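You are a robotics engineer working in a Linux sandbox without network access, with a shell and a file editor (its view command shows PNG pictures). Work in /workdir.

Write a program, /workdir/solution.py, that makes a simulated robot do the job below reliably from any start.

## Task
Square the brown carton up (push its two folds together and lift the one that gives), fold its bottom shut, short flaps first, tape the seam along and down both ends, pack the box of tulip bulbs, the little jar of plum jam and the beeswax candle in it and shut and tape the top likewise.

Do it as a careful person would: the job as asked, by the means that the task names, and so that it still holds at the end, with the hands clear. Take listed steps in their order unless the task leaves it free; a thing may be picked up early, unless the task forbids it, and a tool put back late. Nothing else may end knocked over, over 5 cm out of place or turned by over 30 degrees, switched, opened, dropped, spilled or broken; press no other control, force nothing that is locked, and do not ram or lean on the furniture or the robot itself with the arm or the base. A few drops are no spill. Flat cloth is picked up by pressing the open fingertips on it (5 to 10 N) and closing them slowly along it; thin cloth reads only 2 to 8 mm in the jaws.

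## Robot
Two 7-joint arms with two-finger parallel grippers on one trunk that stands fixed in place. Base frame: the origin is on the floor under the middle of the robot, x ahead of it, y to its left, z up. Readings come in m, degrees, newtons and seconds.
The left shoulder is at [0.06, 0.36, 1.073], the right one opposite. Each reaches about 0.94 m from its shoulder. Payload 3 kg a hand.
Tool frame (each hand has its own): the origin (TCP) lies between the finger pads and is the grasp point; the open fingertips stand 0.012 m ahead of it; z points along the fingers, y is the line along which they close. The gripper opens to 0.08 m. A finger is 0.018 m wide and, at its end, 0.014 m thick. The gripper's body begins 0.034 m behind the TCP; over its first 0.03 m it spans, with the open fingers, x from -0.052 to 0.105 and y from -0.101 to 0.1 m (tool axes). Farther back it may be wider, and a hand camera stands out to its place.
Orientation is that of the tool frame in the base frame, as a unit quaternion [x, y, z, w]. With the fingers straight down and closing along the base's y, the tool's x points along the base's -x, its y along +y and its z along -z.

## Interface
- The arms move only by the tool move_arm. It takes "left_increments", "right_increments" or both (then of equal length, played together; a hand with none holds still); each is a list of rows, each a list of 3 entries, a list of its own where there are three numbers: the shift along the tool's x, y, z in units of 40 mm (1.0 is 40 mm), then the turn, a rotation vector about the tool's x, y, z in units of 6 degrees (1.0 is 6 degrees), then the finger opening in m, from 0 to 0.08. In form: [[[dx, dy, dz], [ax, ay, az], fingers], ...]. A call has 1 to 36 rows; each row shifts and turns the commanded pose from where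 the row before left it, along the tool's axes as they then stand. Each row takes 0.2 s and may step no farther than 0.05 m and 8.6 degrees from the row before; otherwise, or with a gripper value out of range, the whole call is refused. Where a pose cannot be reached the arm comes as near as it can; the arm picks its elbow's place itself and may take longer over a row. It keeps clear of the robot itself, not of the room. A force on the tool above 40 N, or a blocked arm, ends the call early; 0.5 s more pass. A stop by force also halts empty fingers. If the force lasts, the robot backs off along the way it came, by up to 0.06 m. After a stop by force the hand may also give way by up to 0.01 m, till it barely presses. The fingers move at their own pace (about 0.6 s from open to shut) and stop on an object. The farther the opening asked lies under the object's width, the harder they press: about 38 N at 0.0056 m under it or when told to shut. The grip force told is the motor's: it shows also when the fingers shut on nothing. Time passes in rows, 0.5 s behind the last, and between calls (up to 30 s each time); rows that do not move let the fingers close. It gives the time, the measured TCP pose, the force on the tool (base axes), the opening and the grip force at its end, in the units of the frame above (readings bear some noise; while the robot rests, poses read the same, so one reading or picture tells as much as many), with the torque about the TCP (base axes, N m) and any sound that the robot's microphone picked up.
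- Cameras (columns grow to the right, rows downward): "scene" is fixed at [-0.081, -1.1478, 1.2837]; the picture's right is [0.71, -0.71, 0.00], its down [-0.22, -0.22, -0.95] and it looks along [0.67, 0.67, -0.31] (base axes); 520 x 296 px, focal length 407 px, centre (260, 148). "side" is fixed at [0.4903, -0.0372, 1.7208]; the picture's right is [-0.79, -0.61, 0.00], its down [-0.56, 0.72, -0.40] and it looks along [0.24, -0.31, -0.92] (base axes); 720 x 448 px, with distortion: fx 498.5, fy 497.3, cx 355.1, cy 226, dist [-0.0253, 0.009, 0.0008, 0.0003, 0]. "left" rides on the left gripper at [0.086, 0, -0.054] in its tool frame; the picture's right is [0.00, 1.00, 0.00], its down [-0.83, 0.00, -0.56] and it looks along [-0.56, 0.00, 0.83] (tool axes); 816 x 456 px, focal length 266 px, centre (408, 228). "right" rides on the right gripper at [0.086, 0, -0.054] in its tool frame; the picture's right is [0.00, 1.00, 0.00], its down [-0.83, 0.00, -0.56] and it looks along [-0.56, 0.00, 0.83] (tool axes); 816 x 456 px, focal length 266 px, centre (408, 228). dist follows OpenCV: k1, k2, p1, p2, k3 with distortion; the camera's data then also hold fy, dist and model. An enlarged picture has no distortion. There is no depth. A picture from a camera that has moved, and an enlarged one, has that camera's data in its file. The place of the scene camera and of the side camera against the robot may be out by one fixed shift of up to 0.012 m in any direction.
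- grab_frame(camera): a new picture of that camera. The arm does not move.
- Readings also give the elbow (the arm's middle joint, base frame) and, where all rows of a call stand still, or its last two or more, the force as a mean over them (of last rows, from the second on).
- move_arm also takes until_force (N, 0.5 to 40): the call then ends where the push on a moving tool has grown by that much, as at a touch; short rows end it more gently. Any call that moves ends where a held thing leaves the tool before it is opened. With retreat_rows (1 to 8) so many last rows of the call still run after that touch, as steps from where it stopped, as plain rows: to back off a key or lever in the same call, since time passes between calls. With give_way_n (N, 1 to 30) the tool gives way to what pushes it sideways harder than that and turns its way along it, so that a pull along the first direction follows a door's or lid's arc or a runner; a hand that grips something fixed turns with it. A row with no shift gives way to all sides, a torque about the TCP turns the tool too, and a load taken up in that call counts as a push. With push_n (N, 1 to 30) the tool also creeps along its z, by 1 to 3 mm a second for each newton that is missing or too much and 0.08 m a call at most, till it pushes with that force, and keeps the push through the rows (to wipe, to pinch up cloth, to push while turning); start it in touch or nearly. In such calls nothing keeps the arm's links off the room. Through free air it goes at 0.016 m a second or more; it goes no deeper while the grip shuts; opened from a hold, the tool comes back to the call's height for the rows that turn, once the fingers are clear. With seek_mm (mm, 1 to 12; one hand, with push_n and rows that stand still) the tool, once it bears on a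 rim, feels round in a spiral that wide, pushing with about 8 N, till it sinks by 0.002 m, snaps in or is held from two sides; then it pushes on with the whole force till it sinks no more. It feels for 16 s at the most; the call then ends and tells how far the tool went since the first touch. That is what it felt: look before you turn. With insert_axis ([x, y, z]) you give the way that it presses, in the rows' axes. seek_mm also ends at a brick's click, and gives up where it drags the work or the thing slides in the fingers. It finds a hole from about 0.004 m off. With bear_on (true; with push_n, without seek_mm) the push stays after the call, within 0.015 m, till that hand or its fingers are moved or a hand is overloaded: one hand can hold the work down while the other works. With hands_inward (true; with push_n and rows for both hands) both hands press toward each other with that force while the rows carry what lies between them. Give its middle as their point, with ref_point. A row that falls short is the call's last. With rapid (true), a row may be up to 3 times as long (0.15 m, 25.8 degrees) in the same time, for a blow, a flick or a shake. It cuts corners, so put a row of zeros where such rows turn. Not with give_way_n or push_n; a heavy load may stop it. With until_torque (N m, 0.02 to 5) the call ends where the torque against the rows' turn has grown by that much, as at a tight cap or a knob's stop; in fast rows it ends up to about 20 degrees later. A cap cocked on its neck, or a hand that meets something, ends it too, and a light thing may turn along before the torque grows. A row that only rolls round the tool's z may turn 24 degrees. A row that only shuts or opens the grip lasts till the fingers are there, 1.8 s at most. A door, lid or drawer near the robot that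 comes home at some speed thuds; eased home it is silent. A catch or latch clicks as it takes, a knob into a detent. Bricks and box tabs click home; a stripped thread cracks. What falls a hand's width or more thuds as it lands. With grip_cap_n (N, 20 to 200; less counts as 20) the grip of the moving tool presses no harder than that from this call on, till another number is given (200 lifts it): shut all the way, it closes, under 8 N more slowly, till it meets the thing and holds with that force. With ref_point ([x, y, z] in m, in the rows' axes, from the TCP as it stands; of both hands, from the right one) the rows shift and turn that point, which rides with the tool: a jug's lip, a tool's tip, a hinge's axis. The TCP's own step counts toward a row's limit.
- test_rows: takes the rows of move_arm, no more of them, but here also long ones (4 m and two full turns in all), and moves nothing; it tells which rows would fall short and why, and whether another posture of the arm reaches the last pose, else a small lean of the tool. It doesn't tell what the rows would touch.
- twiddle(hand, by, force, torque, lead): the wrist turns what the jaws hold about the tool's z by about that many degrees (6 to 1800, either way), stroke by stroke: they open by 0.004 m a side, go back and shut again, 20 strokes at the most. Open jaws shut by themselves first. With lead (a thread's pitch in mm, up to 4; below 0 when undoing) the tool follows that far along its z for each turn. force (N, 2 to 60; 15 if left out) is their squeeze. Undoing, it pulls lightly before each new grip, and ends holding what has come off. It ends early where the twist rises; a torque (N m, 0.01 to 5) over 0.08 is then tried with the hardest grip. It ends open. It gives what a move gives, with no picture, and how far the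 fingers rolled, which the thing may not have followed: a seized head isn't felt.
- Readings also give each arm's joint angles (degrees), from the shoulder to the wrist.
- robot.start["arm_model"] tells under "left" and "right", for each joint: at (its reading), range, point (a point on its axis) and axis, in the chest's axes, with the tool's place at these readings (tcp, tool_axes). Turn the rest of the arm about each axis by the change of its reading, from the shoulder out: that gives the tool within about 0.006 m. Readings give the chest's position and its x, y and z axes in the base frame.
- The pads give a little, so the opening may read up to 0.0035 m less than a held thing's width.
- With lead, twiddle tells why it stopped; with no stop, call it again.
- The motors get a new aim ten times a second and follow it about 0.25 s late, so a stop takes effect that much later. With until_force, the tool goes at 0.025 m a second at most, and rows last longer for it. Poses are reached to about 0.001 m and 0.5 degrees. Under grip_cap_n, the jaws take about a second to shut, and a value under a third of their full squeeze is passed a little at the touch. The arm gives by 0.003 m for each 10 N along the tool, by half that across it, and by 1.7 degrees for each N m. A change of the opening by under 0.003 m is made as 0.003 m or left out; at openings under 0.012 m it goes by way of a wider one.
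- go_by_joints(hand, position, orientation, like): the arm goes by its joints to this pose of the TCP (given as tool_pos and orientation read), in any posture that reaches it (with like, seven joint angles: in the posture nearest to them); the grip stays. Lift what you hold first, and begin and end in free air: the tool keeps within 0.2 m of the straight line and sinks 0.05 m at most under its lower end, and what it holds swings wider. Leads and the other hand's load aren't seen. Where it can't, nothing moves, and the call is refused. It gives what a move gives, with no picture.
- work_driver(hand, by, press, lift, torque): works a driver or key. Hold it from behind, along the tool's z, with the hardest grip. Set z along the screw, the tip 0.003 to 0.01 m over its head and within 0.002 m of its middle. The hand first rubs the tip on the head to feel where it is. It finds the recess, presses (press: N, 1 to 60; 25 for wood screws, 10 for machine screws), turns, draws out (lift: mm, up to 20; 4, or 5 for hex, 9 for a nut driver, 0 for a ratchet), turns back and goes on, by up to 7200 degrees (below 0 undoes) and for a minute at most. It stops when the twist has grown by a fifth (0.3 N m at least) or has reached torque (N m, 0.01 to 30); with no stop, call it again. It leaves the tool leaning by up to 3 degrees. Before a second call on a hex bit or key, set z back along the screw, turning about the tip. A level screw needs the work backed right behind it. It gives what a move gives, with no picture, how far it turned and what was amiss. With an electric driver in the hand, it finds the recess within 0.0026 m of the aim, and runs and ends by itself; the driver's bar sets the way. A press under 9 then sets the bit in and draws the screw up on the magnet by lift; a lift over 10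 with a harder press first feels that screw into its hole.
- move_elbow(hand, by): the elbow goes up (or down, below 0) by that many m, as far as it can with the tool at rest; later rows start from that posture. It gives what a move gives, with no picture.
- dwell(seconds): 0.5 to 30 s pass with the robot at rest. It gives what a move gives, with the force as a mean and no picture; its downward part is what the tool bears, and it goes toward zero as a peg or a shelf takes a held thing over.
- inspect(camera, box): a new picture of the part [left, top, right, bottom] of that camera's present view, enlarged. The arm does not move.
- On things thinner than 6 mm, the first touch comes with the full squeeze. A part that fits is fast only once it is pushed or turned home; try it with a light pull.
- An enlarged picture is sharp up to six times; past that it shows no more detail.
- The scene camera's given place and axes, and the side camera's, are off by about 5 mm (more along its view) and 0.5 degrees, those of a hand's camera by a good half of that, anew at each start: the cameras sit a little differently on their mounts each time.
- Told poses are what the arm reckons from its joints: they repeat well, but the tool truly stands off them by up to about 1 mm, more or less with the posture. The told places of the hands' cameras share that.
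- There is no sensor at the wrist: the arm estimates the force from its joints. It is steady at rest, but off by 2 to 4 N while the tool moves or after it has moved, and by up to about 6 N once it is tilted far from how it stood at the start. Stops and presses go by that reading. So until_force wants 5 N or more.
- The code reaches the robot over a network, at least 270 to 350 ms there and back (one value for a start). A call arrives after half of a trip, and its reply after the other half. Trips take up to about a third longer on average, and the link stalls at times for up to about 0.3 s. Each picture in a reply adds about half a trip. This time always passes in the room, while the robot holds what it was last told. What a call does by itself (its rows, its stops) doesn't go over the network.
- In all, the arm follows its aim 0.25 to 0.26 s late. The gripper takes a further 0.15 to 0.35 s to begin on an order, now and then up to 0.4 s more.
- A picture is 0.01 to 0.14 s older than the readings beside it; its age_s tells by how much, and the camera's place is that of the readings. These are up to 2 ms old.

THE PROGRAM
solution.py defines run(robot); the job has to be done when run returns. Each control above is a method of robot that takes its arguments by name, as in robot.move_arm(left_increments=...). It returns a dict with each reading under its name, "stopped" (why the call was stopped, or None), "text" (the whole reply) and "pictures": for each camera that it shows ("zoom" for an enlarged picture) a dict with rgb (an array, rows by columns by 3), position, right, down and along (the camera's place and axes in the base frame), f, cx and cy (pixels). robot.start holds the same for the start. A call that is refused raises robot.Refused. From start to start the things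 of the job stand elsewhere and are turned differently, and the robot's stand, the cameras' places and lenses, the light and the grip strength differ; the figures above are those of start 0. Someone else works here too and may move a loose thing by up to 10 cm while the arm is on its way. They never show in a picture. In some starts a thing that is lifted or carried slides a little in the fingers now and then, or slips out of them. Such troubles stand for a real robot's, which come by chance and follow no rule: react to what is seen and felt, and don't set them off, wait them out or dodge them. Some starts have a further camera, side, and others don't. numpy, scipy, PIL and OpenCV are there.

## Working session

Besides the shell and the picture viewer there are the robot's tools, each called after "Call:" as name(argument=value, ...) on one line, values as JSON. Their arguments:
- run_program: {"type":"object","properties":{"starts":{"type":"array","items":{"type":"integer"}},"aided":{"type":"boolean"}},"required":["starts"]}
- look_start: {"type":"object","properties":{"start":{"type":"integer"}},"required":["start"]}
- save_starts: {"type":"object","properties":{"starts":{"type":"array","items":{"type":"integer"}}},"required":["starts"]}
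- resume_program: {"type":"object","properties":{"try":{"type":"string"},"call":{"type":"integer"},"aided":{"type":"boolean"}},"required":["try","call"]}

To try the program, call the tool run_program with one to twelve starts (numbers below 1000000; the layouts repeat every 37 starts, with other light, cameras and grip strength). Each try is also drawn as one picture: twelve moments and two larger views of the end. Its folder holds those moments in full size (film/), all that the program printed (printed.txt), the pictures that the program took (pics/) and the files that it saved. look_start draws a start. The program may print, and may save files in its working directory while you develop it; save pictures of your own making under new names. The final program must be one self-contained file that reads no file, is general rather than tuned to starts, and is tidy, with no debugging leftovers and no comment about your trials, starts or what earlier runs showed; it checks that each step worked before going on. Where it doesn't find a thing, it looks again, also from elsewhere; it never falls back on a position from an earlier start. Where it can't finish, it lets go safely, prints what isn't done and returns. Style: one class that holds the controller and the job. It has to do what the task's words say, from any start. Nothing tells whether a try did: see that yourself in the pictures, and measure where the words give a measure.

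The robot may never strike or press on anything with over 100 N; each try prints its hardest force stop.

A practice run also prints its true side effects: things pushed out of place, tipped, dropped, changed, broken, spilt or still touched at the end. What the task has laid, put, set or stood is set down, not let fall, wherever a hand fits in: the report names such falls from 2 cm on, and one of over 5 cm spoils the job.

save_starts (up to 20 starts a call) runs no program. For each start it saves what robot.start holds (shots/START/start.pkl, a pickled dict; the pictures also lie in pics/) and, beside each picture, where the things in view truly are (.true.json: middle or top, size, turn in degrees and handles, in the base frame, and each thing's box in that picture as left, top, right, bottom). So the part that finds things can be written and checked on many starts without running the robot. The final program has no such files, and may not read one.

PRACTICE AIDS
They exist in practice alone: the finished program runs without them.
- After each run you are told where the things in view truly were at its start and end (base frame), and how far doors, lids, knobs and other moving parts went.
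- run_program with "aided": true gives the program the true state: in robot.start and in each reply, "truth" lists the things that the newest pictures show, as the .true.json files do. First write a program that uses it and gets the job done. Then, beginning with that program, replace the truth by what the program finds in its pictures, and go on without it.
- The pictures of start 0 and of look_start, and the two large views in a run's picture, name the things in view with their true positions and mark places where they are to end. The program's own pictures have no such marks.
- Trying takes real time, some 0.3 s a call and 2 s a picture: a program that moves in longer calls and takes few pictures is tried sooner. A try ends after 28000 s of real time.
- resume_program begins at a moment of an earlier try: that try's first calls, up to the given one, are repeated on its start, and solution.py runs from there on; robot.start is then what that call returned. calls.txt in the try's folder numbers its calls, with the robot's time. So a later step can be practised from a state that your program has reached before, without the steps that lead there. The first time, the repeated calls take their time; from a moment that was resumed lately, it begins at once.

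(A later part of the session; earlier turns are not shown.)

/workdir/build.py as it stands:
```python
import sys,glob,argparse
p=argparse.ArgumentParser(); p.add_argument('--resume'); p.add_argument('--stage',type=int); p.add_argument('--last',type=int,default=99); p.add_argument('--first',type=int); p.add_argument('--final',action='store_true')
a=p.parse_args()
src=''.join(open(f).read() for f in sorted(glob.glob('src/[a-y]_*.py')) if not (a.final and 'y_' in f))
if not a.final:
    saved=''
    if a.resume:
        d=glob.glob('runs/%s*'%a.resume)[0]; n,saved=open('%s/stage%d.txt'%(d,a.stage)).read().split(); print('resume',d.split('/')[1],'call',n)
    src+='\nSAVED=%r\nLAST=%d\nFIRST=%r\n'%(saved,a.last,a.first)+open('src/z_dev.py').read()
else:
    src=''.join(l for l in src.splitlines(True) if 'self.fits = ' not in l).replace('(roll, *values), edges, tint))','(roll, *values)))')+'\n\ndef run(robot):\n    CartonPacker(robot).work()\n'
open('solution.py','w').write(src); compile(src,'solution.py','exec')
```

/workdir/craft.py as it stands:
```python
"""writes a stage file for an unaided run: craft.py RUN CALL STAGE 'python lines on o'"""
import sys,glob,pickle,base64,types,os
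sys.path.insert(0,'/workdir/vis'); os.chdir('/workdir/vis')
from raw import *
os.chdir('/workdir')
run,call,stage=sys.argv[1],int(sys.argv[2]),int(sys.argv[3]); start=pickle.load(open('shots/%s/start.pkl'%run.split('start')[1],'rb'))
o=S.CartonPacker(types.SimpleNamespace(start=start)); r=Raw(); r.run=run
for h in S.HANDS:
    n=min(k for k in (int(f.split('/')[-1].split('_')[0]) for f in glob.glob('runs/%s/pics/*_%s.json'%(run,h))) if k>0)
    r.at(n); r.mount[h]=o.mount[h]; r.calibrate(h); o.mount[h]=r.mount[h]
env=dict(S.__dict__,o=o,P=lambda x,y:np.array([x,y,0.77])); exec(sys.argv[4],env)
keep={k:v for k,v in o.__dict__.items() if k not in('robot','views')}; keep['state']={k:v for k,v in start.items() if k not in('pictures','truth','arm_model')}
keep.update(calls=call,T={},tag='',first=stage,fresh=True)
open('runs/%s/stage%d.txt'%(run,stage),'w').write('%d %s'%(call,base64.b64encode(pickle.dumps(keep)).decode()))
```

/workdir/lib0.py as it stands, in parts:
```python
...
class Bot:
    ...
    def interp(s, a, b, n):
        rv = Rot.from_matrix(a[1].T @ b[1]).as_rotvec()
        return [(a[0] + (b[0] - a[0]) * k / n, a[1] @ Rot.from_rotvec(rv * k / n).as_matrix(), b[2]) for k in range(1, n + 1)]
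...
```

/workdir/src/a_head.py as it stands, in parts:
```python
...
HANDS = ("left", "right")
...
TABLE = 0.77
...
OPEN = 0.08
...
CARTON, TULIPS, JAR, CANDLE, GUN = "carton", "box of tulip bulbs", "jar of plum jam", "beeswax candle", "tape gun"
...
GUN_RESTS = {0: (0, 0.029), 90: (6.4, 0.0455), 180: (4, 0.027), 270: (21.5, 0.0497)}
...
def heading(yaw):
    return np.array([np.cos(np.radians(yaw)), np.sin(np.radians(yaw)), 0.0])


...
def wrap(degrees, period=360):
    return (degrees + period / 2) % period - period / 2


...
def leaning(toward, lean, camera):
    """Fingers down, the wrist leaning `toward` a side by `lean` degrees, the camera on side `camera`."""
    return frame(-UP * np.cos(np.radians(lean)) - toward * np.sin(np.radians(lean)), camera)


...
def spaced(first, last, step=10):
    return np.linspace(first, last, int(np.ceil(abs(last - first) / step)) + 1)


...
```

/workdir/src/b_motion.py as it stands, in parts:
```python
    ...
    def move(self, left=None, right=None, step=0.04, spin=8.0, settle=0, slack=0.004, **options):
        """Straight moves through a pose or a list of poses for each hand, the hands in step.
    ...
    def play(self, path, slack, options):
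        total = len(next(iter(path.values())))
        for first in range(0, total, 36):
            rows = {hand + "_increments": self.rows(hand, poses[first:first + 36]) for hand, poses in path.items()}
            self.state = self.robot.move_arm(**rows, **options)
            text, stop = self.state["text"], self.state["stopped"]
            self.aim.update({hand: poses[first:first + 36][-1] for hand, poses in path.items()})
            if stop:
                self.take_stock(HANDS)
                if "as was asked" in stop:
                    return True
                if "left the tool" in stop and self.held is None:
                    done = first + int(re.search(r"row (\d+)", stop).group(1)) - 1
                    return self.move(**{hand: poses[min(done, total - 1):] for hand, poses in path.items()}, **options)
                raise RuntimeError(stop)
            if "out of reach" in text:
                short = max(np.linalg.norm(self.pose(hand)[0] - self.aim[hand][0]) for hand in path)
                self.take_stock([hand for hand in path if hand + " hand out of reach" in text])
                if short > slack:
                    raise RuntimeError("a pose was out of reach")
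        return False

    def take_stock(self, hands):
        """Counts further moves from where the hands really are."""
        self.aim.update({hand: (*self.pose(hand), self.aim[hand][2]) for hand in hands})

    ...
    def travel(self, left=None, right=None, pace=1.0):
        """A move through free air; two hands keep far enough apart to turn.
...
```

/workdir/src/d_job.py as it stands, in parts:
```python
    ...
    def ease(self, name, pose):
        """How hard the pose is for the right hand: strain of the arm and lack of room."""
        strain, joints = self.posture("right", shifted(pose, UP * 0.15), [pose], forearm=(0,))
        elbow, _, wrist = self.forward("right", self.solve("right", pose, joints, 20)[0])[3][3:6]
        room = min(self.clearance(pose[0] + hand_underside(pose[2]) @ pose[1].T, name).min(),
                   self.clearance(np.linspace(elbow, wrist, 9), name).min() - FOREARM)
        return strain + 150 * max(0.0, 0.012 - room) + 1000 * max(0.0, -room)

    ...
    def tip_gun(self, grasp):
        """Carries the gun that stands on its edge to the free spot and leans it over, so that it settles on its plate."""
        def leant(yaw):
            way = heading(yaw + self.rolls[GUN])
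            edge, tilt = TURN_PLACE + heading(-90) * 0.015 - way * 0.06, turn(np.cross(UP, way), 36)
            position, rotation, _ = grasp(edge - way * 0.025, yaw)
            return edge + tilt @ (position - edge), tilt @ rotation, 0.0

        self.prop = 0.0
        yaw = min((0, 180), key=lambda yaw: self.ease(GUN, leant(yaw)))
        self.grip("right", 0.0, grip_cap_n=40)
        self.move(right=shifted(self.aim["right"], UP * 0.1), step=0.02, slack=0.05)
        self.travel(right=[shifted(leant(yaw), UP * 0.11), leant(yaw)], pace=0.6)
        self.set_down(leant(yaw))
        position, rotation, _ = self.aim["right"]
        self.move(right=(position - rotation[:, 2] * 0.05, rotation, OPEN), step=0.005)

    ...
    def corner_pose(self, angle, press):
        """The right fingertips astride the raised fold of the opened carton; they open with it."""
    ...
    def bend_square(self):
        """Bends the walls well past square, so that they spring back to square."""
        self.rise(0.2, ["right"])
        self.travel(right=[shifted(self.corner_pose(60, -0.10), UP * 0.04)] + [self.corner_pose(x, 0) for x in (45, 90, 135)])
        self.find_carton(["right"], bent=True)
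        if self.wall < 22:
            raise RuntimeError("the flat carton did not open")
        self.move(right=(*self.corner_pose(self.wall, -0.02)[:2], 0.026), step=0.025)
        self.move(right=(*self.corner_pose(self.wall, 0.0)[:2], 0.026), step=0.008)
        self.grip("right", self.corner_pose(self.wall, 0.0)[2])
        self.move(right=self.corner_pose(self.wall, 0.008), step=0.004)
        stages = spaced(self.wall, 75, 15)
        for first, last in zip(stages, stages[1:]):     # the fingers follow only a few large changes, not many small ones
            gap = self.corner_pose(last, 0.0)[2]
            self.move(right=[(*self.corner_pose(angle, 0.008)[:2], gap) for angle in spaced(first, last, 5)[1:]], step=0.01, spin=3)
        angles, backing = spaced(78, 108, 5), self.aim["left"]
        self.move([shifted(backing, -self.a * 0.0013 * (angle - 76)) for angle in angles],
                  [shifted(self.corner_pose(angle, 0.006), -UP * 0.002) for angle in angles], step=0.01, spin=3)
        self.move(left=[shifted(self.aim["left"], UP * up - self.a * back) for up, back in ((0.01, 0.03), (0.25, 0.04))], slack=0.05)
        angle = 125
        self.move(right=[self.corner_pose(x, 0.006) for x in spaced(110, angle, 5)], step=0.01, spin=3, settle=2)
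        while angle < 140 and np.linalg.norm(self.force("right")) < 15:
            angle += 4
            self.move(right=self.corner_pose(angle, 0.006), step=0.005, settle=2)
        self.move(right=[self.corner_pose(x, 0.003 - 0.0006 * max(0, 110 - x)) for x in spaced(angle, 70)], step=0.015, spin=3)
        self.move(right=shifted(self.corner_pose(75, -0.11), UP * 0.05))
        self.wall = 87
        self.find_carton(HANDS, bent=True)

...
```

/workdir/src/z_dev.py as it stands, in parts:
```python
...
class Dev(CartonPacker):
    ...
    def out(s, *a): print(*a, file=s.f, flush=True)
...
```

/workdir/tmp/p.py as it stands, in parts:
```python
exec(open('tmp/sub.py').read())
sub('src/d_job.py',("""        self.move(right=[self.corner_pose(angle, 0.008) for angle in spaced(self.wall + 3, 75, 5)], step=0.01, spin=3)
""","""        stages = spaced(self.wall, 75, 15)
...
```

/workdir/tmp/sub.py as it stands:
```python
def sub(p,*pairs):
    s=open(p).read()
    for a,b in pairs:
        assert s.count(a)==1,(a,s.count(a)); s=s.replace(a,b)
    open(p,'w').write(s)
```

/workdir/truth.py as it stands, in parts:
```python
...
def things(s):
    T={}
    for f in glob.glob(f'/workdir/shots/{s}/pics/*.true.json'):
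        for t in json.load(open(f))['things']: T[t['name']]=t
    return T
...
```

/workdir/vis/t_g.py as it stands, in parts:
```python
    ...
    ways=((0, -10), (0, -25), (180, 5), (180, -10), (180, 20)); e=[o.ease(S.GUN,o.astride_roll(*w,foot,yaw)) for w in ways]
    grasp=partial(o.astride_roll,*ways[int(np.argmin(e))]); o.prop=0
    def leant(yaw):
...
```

```bash
cd /workdir && python3 - <<'E'
exec(open('tmp/sub.py').read())
sub('src/d_job.py',
("""        self.prop = 0.0
        yaw = min((0, 180), key=lambda yaw: self.ease(GUN, leant(yaw)))
""","""        self.prop = min(self.prop, GUN_RESTS[self.rolls[GUN]][0])       # a raised handle is brought down level
        yaw = min((0, 180), key=lambda yaw: self.ease(GUN, leant(yaw)) + abs(wrap(yaw - self.things[GUN][1])) / 90)
"""))
E
cd vis; sed -i 's/o.prop=0$/o.prop=min(prop,21.5)/' t_g.py; python3 t_g.py | head -3; cd ..; python3 build.py --resume 113_start147 --stage 7 --last 9
```

```text
[0.938, -0.27] 167 270 53 [44.2 39.4 28.1 33.8 20.3] down [0.1 0. ]
[0.74, -0.373] 180 270 68 [ 0.7  0.1  0.7  0.9 45.4] down [ 0.3 13.4]
[0.74, -0.373] 180 270 0 [ 0.2 48.   0.3  0.5  0.3] down [ 0.3 12. ]
resume 113_start147 call 140
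```

Call:
resume_program(try="113_start147", call=140, aided=true)

```text
start 147: the program ran to its end; ended at 860 s after 131 calls; force stops 0; side effects: none; picture: runs/118_start147/film.png
truly, at the start (base frame, m): brown carton middle [0.641, -0.25, 0.772], turned -89.0 degrees; box of tulip bulbs middle [0.622, -0.013, 0.791], turned -66.0 degrees; brown carton inside top [0.598, -0.25, 0.843], turned -89.0 degrees; little jar of plum jam middle [0.688, -0.534, 0.804], turned -117.0 degrees; beeswax candle middle [0.72, -0.045, 0.797], turned -97.0 degrees; brown carton back bottom flap middle [0.559, -0.391, 0.781], turned to 0.0 degrees (shut 90.0, open 0.0); brown carton right bottom flap middle [0.563, -0.421, 0.774], turned to -0.0 degrees (shut 90.0, open 0.0); brown carton left bottom flap middle [0.56, -0.221, 0.778], turned to 0.0 degrees (shut 90.0, open 0.0); brown carton back wall middle [0.643, -0.39, 0.781], turned to 178.0 degrees (shut 90.0, open 0.0); brown carton right wall middle [0.643, -0.42, 0.774], turned to 2.0 degrees (shut 90.0, open 0.0); brown carton left wall middle [0.64, -0.22, 0.778], turned to 2.0 degrees (shut 90.0, open 0.0); brown carton front bottom flap middle [0.557, -0.251, 0.772], turned to 0.0 degrees (shut 90.0, open 0.0); brown carton left top flap middle [0.72, -0.218, 0.778], turned to 0.0 degrees (shut 90.0, open 0.0); brown carton back top flap middle [0.726, -0.388, 0.781], turned to 0.0 degrees (shut 90.0, open 0.0); brown carton front top flap middle [0.724, -0.249, 0.772], turned to 0.0 degrees (shut 90.0, open 0.0)
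truly, at the end (base frame, m): brown carton middle [0.611, -0.201, 0.889], turned -18.0 degrees; box of tulip bulbs middle [0.591, -0.596, 0.791], turned -135.0 degrees; brown carton inside top [0.633, -0.132, 0.931], turned -18.0 degrees; little jar of plum jam middle [0.688, -0.534, 0.804], turned -117.0 degrees; beeswax candle middle [0.8, -0.536, 0.797], turned -82.0 degrees; brown carton front bottom flap middle [0.622, -0.167, 0.937], turned to 90.3 degrees (shut 90.0, open 0.0); brown carton right bottom flap middle [0.698, -0.152, 0.933], turned to 89.9 degrees (shut 90.0, open 0.0); brown carton left bottom flap middle [0.572, -0.113, 0.933], turned to 89.9 degrees (shut 90.0, open 0.0); brown carton front top flap middle [0.611, -0.2, 0.805], turned to 1.1 degrees (shut 90.0, open 0.0); light swift arm middle [0.602, -0.475, 0.679], turned -90.0 degrees; brown carton right wall middle [0.732, -0.164, 0.889], turned to 88.3 degrees (shut 90.0, open 0.0); brown carton back bottom flap middle [0.648, -0.099, 0.937], turned to 90.3 degrees (shut 90.0, open 0.0); brown carton left wall middle [0.538, -0.102, 0.889], turned to 88.3 degrees (shut 90.0, open 0.0); teal tape gun middle [0.76, -0.668, 0.799], turned -1.0 degrees
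truly, parts that move: brown carton back bottom flap turns from 90 (shut) to 0 (open) degrees: 0 at the start, 0 to 90.3 on the way, 90.3 at the end; brown carton right bottom flap turns from 90 (shut) to 0 (open) degrees: -0 at the start, -0 to 90 on the way, 89.9 at the end; brown carton left bottom flap turns from 90 (shut) to 0 (open) degrees: 0 at the start, 0 to 90 on the way, 89.9 at the end; brown carton back wall turns from 90 (shut) to 0 (open) degrees: 178 at the start, 91.5 to 178 on the way, 91.7 at the end; brown carton right wall turns from 90 (shut) to 0 (open) degrees: 2 at the start, 2 to 88.5 on the way, 88.3 at the end; brown carton left wall turns from 90 (shut) to 0 (open) degrees: 2 at the start, 2 to 88.5 on the way, 88.3 at the end; brown carton front bottom flap turns from 90 (shut) to 0 (open) degrees: 0 at the start, 0 to 90.3 on the way, 90.3 at the end; brown carton left top flap turns from 90 (shut) to 0 (open) degrees: 0 at the start, 0 to 0 on the way, 0 at the end
```

```bash
cd /workdir && cp tmp/final_4.py solution.py; ./lc - "stage 7" 130 150 | grep -v "SEE carton\|travel>swing |L\|rise\|SEE b\|SEE jar\|roll |" | head -50
```

```text
runs/118_start147 22:42
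=== stage 7 tape the bottom call 150 real 138
#152 t473 travel>swing |R p(761 -271 1047) F(-0 0 1) g79.9
SEE tape gun prop53 (937 -271) 167.0 tip270 e0.51 t0.16 ERR(11.0 -0.6) 0.0 tilt90 z81 BAD
#154 t490 travel>swing |R p(896 -267 1021) F(-0 -0 -0) g15.5
#155 t491 drag_gun>feel_down |R p(896 -268 960) F(-0 0 0) g15.5
#156 t494 drag_gun>feel_down |R p(896 -268 901) F(-0 0 0) g15.5
#157 t496 recover_gun>drag_gun |R p(897 -268 893) F(-0 -1 2) g15.5 STOP row 5 touch 
JUMP teal tape gun [0.926, -0.27, 0.85] 167.0 [0.801, -0.315, 0.798] 60.0 174
#158 t502 recover_gun>drag_gun |R p(693 -370 886) F(2 -0 0) g15.5
SEE tape gun (798 -313) 60.6 tip180 e0.29 t0.17 ERR(-4.1 2.5) 0.6 tilt176 z27
JUMP teal tape gun [0.802, -0.316, 0.797] 60.0 [0.786, -0.312, 0.797] 58.0 175
#168 t548 travel>swing |R p(738 -313 1046) F(1 0 1) g79.9
SEE tape gun (786 -311) 58.8 tip180 e0.39 t0.31 ERR(-0.9 1.7) 0.8 tilt176 z27
#170 t557 travel>swing |R p(699 -420 912) F(0 0 0) g50.0
#171 t558 recover_gun>feel_down |R p(700 -420 851) F(1 -1 2) g50.0
#172 t562 recover_gun>feel_down |R p(699 -420 791) F(0 -1 2) g50.0
#173 t564 flip_gun>grip |R p(699 -420 791) F(-0 -0 1) g22.1
JUMP teal tape gun [0.784, -0.314, 0.798] 59.0 [0.732, -0.402, 0.979] 59.0 105
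#174 t569 recover_gun>flip_gun |R p(700 -419 1120) F(0 0 -3) g22.0
JUMP teal tape gun [0.732, -0.402, 0.979] 59.0 [0.88, -0.361, 0.981] 0.0 76
#175 t576 travel>swing |R p(838 -376 1120) F(-2 -1 -4) g22.0
JUMP teal tape gun [0.88, -0.361, 0.981] 0.0 [0.717, -0.364, 0.836] 0.0 15
#176 t585 recover_gun>flip_gun |R p(576 -379 875) F(0 -1 -1) g22.0
JUMP teal tape gun [0.717, -0.364, 0.836] 0.0 [0.709, -0.364, 0.801] 0.0 3
#177 t587 recover_gun>flip_gun |R p(563 -380 797) F(-0 0 6) g22.0
#178 t588 flip_gun>grip |R p(562 -380 795) F(-0 -1 1) g50.0
SEE tape gun (707 -364) 360.6 tip0 e0.36 t0.44 ERR(-1.4 0.2) 0.6 tilt0 z29
#188 t635 put_straight>carry |L p(650 -46 905) F(-0 1 1) g50.0 |R p(586 -233 905) F(0 -1 -0) g50.0
#189 t637 put_straight>carry |L p(648 -56 905) F(4 8 1) g50.0 |R p(592 -220 906) F(-3 -9 1) g50.0
#190 t638 put_straight>carry |L p(647 -56 917) F(4 9 -0) g50.0 |R p(593 -221 917) F(-3 -8 -1) g50.0
#191 t640 put_straight>carry |L p(661 -53 917) F(3 9 -0) g50.0 |R p(608 -218 917) F(-3 -8 0) g50.0
#192 t642 put_straight>carry |L p(661 -52 905) F(4 9 3) g50.2 |R p(608 -218 905) F(-4 -9 5) g50.0
#193 t644 put_straight>carry |L p(669 -23 905) F(-0 2 1) g50.0 |R p(597 -247 906) F(-0 1 1) g50.0
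#194 t646 put_straight>carry |L p(678 5 1104) F(2 2 1) g50.0 |R p(588 -274 1105) F(1 -0 1) g50.0
#201 t664 lay_tape>hold_longs |L p(569 -114 1021) F(0 1 -0) g79.9
#202 t668 lay_tape>hold_longs |L p(570 -114 953) F(0 -2 11) g38.3
#203 t671 travel>swing |R p(668 -381 959) F(-1 -1 -0) g59.0
SEE tape gun (709 -363) 360.6 tip0 e0.53 t0.61 ERR(0.6 1.1) 0.6 tilt0 z29
#205 t679 pick>reach_for |R p(671 -380 850) F(0 0 0) g59.0
SEE tape gun (708 -361) 0.5 tip0 e0.47 t0.66 ERR(0.5 2.6) 0.5 tilt0 z29
#207 t690 pick>reach_for |R p(671 -382 800) F(1 0 1) g59.0
#208 t693 pick>grip |R p(670 -382 800) F(-0 -0 -0) g26.1
#209 t695 take_gun>pick |R p(684 -381 800) F(-2 -0 0) g26.1
#210 t696 pick>grip |R p(684 -381 800) F(-1 0 0) g22.0
#211 t698 take_gun>pick |R p(684 -381 884) F(-1 0 -5) g22.0 HELD(-28 15 10)t0 G34 T(0.14 0.16 -0.02)
#212 t700 travel>swing |R p(670 -378 885) F(1 1 -5) g22.0 HELD(-28 16 10)t0 G34 T(-0.02 0.27 -0.08)
#213 t707 tape>lay_tape |R p(864 -210 1121) F(0 -2 -3) g22.0 HELD(-29 19 8)t90 G34 T(-0.02 -0.04 -0.22)
#219 t713 start_tape>press_roller |R p(871 -214 1007) F(0 -1 -3) g22.0 HELD(-28 19 8)t90 G34 T(0.20 -0.09 -0.25)
#226 t733 start_tape>press_roller |R p(742 -171 1132) F(1 -1 -4) g22.0 TXT heard: rip HELD(-30 20 8)t90 G34 T(0.09 0.26 -0.03)
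```

```bash
cd /workdir && cat > src/y_probe.py <<'E'

    def steps(self):
        def step():
            self.take_stock(HANDS)
            self.out(self.state["left_joint angles"], self.state["right_joint angles"])
            self.travel(*[(np.array([0.62, y, TABLE + 0.33]), leaning(heading(0), 12, heading(180)), OPEN) for y in (0.10, -0.64)])
        return [("x", step)]

    def attempt(self, name, step):
        try: step()
        except Exception as e: print("EXC", e)
        return True
E
python3 craft.py 113_start147 206 0 "
o.middle=P(0.618,-0.139); o.yaw=-19; o.rim=RIM_BOTTOM_UP; o.wall=90; o.flaps={0:88.,180:88.,90:50.,270:50.}
" && python3 - <<'E'
import pickle,base64
f='runs/113_start147/stage0.txt'; n,k=open(f).read().split(); k=pickle.loads(base64.b64decode(k)); k['fresh']=False
open(f,'w').write('%s %s'%(n,base64.b64encode(pickle.dumps(k)).decode()))
E
sed -i 's/self.take_stock(HANDS)$/self.state = self.robot.dwell(seconds=0.5); self.take_stock(HANDS)/' src/y_probe.py; python3 build.py --resume 113_start147 --stage 0
```

```text
resume 113_start147 call 206
```

Call:
resume_program(try="113_start147", call=206, aided=true)

```text
start 147: the program ran to its end; ended at 693 s after 3 calls; force stops 0; side effects: none; picture: runs/119_start147/film.png
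truly, at the start (base frame, m): brown carton middle [0.641, -0.25, 0.772], turned -89.0 degrees; box of tulip bulbs middle [0.622, -0.013, 0.791], turned -66.0 degrees; brown carton inside top [0.598, -0.25, 0.843], turned -89.0 degrees; little jar of plum jam middle [0.688, -0.534, 0.804], turned -117.0 degrees; beeswax candle middle [0.72, -0.045, 0.797], turned -97.0 degrees; brown carton back bottom flap middle [0.559, -0.391, 0.781], turned to 0.0 degrees (shut 90.0, open 0.0); brown carton right bottom flap middle [0.563, -0.421, 0.774], turned to -0.0 degrees (shut 90.0, open 0.0); brown carton left bottom flap middle [0.56, -0.221, 0.778], turned to 0.0 degrees (shut 90.0, open 0.0); brown carton back wall middle [0.643, -0.39, 0.781], turned to 178.0 degrees (shut 90.0, open 0.0); brown carton right wall middle [0.643, -0.42, 0.774], turned to 2.0 degrees (shut 90.0, open 0.0); brown carton left wall middle [0.64, -0.22, 0.778], turned to 2.0 degrees (shut 90.0, open 0.0); brown carton front bottom flap middle [0.557, -0.251, 0.772], turned to 0.0 degrees (shut 90.0, open 0.0); brown carton left top flap middle [0.72, -0.218, 0.778], turned to 0.0 degrees (shut 90.0, open 0.0); brown carton back top flap middle [0.726, -0.388, 0.781], turned to 0.0 degrees (shut 90.0, open 0.0); brown carton front top flap middle [0.724, -0.249, 0.772], turned to 0.0 degrees (shut 90.0, open 0.0)
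truly, at the end (base frame, m): brown carton middle [0.592, -0.206, 0.889], turned -19.0 degrees; box of tulip bulbs middle [0.591, -0.596, 0.791], turned -135.0 degrees; brown carton inside top [0.615, -0.138, 0.931], turned -19.0 degrees; little jar of plum jam middle [0.688, -0.534, 0.804], turned -117.0 degrees; beeswax candle middle [0.8, -0.536, 0.797], turned -82.0 degrees; brown carton front bottom flap middle [0.602, -0.179, 0.959], turned to 52.9 degrees (shut 90.0, open 0.0); brown carton left bottom flap middle [0.555, -0.119, 0.934], turned to 88.7 degrees (shut 90.0, open 0.0); brown carton front top flap middle [0.593, -0.205, 0.805], turned to 1.4 degrees (shut 90.0, open 0.0); brown carton right wall middle [0.715, -0.172, 0.889], turned to 87.3 degrees (shut 90.0, open 0.0); brown carton back bottom flap middle [0.636, -0.099, 0.959], turned to 53.0 degrees (shut 90.0, open 0.0); light swift arm middle [0.602, -0.475, 0.679], turned -90.0 degrees; brown carton left wall middle [0.522, -0.106, 0.889], turned to 87.3 degrees (shut 90.0, open 0.0)
truly, parts that move: brown carton back bottom flap turns from 90 (shut) to 0 (open) degrees: 0 at the start, -3.3 to 90.3 on the way, 53 at the end; brown carton right bottom flap turns from 90 (shut) to 0 (open) degrees: -0 at the start, -0 to 135.7 on the way, 88.7 at the end; brown carton left bottom flap turns from 90 (shut) to 0 (open) degrees: 0 at the start, 0 to 129.2 on the way, 88.7 at the end; brown carton back wall turns from 90 (shut) to 0 (open) degrees: 178 at the start, 45 to 178 on the way, 92.7 at the end; brown carton right wall turns from 90 (shut) to 0 (open) degrees: 2 at the start, 2 to 135 on the way, 87.3 at the end; brown carton left wall turns from 90 (shut) to 0 (open) degrees: 2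 at the start, 2 to 135 on the way, 87.3 at the end; brown carton front bottom flap turns from 90 (shut) to 0 (open) degrees: 0 at the start, -0.4 to 90.4 on the way, 52.9 at the end; brown carton left top flap turns from 90 (shut) to 0 (open) degrees: 0 at the start, 0 to 0 on the way, 0 at the end
```

```bash
cd /workdir && cp tmp/final_4.py solution.py; rm src/y_probe.py; d=$(ls -d runs/* | tail -1); sed 's/ >> .*//' $d/log.txt | cut -c1-420
```

```text
=== stage 0 x call 206 real 0
#207 t688 attempt>step
[46.8, 34.0, -14.2, 71.8, -4.2, 58.8, 37.5] [-10.5, 5.9, 5.0, 113.2, 2.2, 41.2, -7.0]
#208 t690 travel>swing |L p(620 100 1100) F(-0 -2 -1) g79.9 |R p(620 -641 1100) F(2 -0 1) g79.9
   err left [-0.4  0.3 -0.3] 0.21 deg [36.1, 18.9, -15.2, 87.8, 9.1, 85.1, 19.7]
   err right [-0.2 -1.   0.2] 0.51 deg [-21.4, 20.0, -4.4, 85.6, -3.8, 85.0, -25.2]
=== end 208
#209 t693 travel>swing |L p(450 300 1100) F(-0 -1 0) g79.9 |R p(531 -480 1101) F(1 -1 0) g79.9
   err left [0.3 0.2 0.1] 0.36 deg [28.7, -29.8, -18.0, 142.5, -9.3, 66.3, 16.6]
   err right [ 1.1 -0.1  0.9] 0.16 deg [-15.0, -11.7, 0.6, 127.2, 0.2, 64.6, -14.4]
```

```bash
cd /workdir && for r in 107_start112 107_start121 109_start135; do echo $r; grep "bend_square" runs/$r/log.txt | grep -v "t-1" | sed 's/square_up>bend_square//; s/ >> ([^)]*) y[-0-9.]* t[0-9]*//; s/ b\[.*//' | cut -c1-150 | head -9; done; grep -n "" runs/113_start125/calls.txt | sed -n 52,84p | cut -d: -f2 | tr '\n' ';'; ls runs/113_start125/film | tr '\n' ' '
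```

```text
107_start112
#59 t157 bend_square>rise |R p(676 -344 969) F(1 0 -1) g0.0 w33
#62 t165  |R p(674 -347 859) F(0 3 0) g26.0 w33
#63 t166  |R p(674 -329 853) F(1 3 -1) g26.0 w33
#64 t169 bend_square>grip |R p(675 -328 852) F(-0 4 -3) g13.9 STOP row 1 (right hand): the held thing left the tool; the commanded pose is now the w30
#65 t170 bend_square>grip |R p(674 -329 854) F(1 4 -1) g13.8 w31
#66 t171  |R p(674 -324 853) F(1 -1 2) g14.2 w32
#67 t174  |R p(674 -301 876) F(1 -1 1) g19.0 w45
#68 t176  |R p(675 -278 895) F(1 -4 2) g27.8 w51
#69 t179  |R p(675 -247 911) F(-0 1 2) g22.2 STOP row 6 (right hand): the held thing left the tool; the commanded pose is now the w74
107_start121
#60 t161 bend_square>rise |R p(676 -345 970) F(-2 0 -3) g0.0 w32
#63 t169  |R p(677 -347 860) F(-2 2 2) g26.0 w32
#64 t170  |R p(676 -328 854) F(-2 0 0) g26.0 w32
#65 t172 bend_square>grip |R p(676 -328 854) F(-2 0 0) g15.1 w32
#66 t173  |R p(678 -323 853) F(-2 -4 2) g15.1 w32
#67 t176  |R p(677 -301 876) F(-2 -5 2) g19.7 w46
#68 t178  |R p(677 -276 895) F(-3 -9 3) g29.4 w54
#69 t180  |R p(677 -246 911) F(-4 -7 9) g26.5 w75
#70 t184  |L p(673 45 785) F(2 1 -2) g0.0 |R p(676 -167 915) F(-2 -0 14) g26.0 w106
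109_start135
#50 t137 bend_square>rise |R p(675 -351 969) F(0 0 0) g0.0 w32
#53 t145  |R p(674 -353 858) F(0 0 -2) g26.1 w32
#54 t147  |R p(675 -334 852) F(1 -0 -2) g26.1 w32
#55 t148 bend_square>grip |R p(674 -333 852) F(-0 -0 -3) g15.5 w32
#56 t149  |R p(675 -329 851) F(0 -6 1) g15.2 w31
#57 t152  |R p(675 -306 876) F(1 -5 -0) g20.1 w46
#58 t154  |R p(676 -282 896) F(0 -9 2) g29.4 w50
#59 t156  |R p(676 -249 910) F(-1 -5 5) g26.7 w75
#60 t160  |L p(681 39 786) F(0 -2 5) g0.0 |R p(677 -172 913) F(1 0 9) g25.7 w108
52 150.0 s grab_frame;53 153.4 s move_arm;54 154.9 s move_arm;55 156.3 s move_arm;56 157.6 s move_arm;57 159.7 s move_arm;58 162.5 s move_arm;59 164.5 s move_arm;60 166.3 s move_arm;61 167.8 s move_arm;62 170.2 s move_arm;63 174.1 s move_arm;64 174.5 s grab_frame;65 175.1 s grab_frame;66 204.3 s move_arm;67 208.0 s move_arm;68 208.3 s grab_frame;69 208.9 s grab_frame;70 212.9 s move_arm;71 216.0 s move_arm;72 221.6 s move_arm;73 224.3 s move_arm;74 225.8 s move_arm;75 229.8 s move_arm;76 230.1 s grab_frame;77 233.2 s move_arm;78 234.8 s move_arm;79 236.7 s move_arm;80 237.9 s move_arm;81 240.0 s move_arm;82 242.0 s move_arm;83 244.3 s move_arm;84 245.4 s move_arm;00_0s.png 01_65s.png 02_100s.png 03_144s.png 04_230s.png 05_290s.png 06_405s.png 07_503s.png 08_696s.png 09_968s.png 10_1074s.png 11_1221s.png 
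```

```bash
cd /workdir && python3 - <<'E'
exec(open('tmp/sub.py').read())
sub('src/d_job.py',
("""            self.move(right=[(*self.corner_pose(angle, 0.008)[:2], gap) for angle in spaced(first, last, 5)[1:]], step=0.01, spin=3)
""","""            self.move(right=[(*self.corner_pose(angle, np.interp(angle, [35, 45, 60, 75], [0.007, 0.004, 0.003, 0.006]))[:2], gap)
                             for angle in spaced(first, last, 5)[1:]], step=0.01, spin=3)    # deeper, the fold would wedge in them
"""))
E
python3 build.py --last 3
```

```text
(no output)
```

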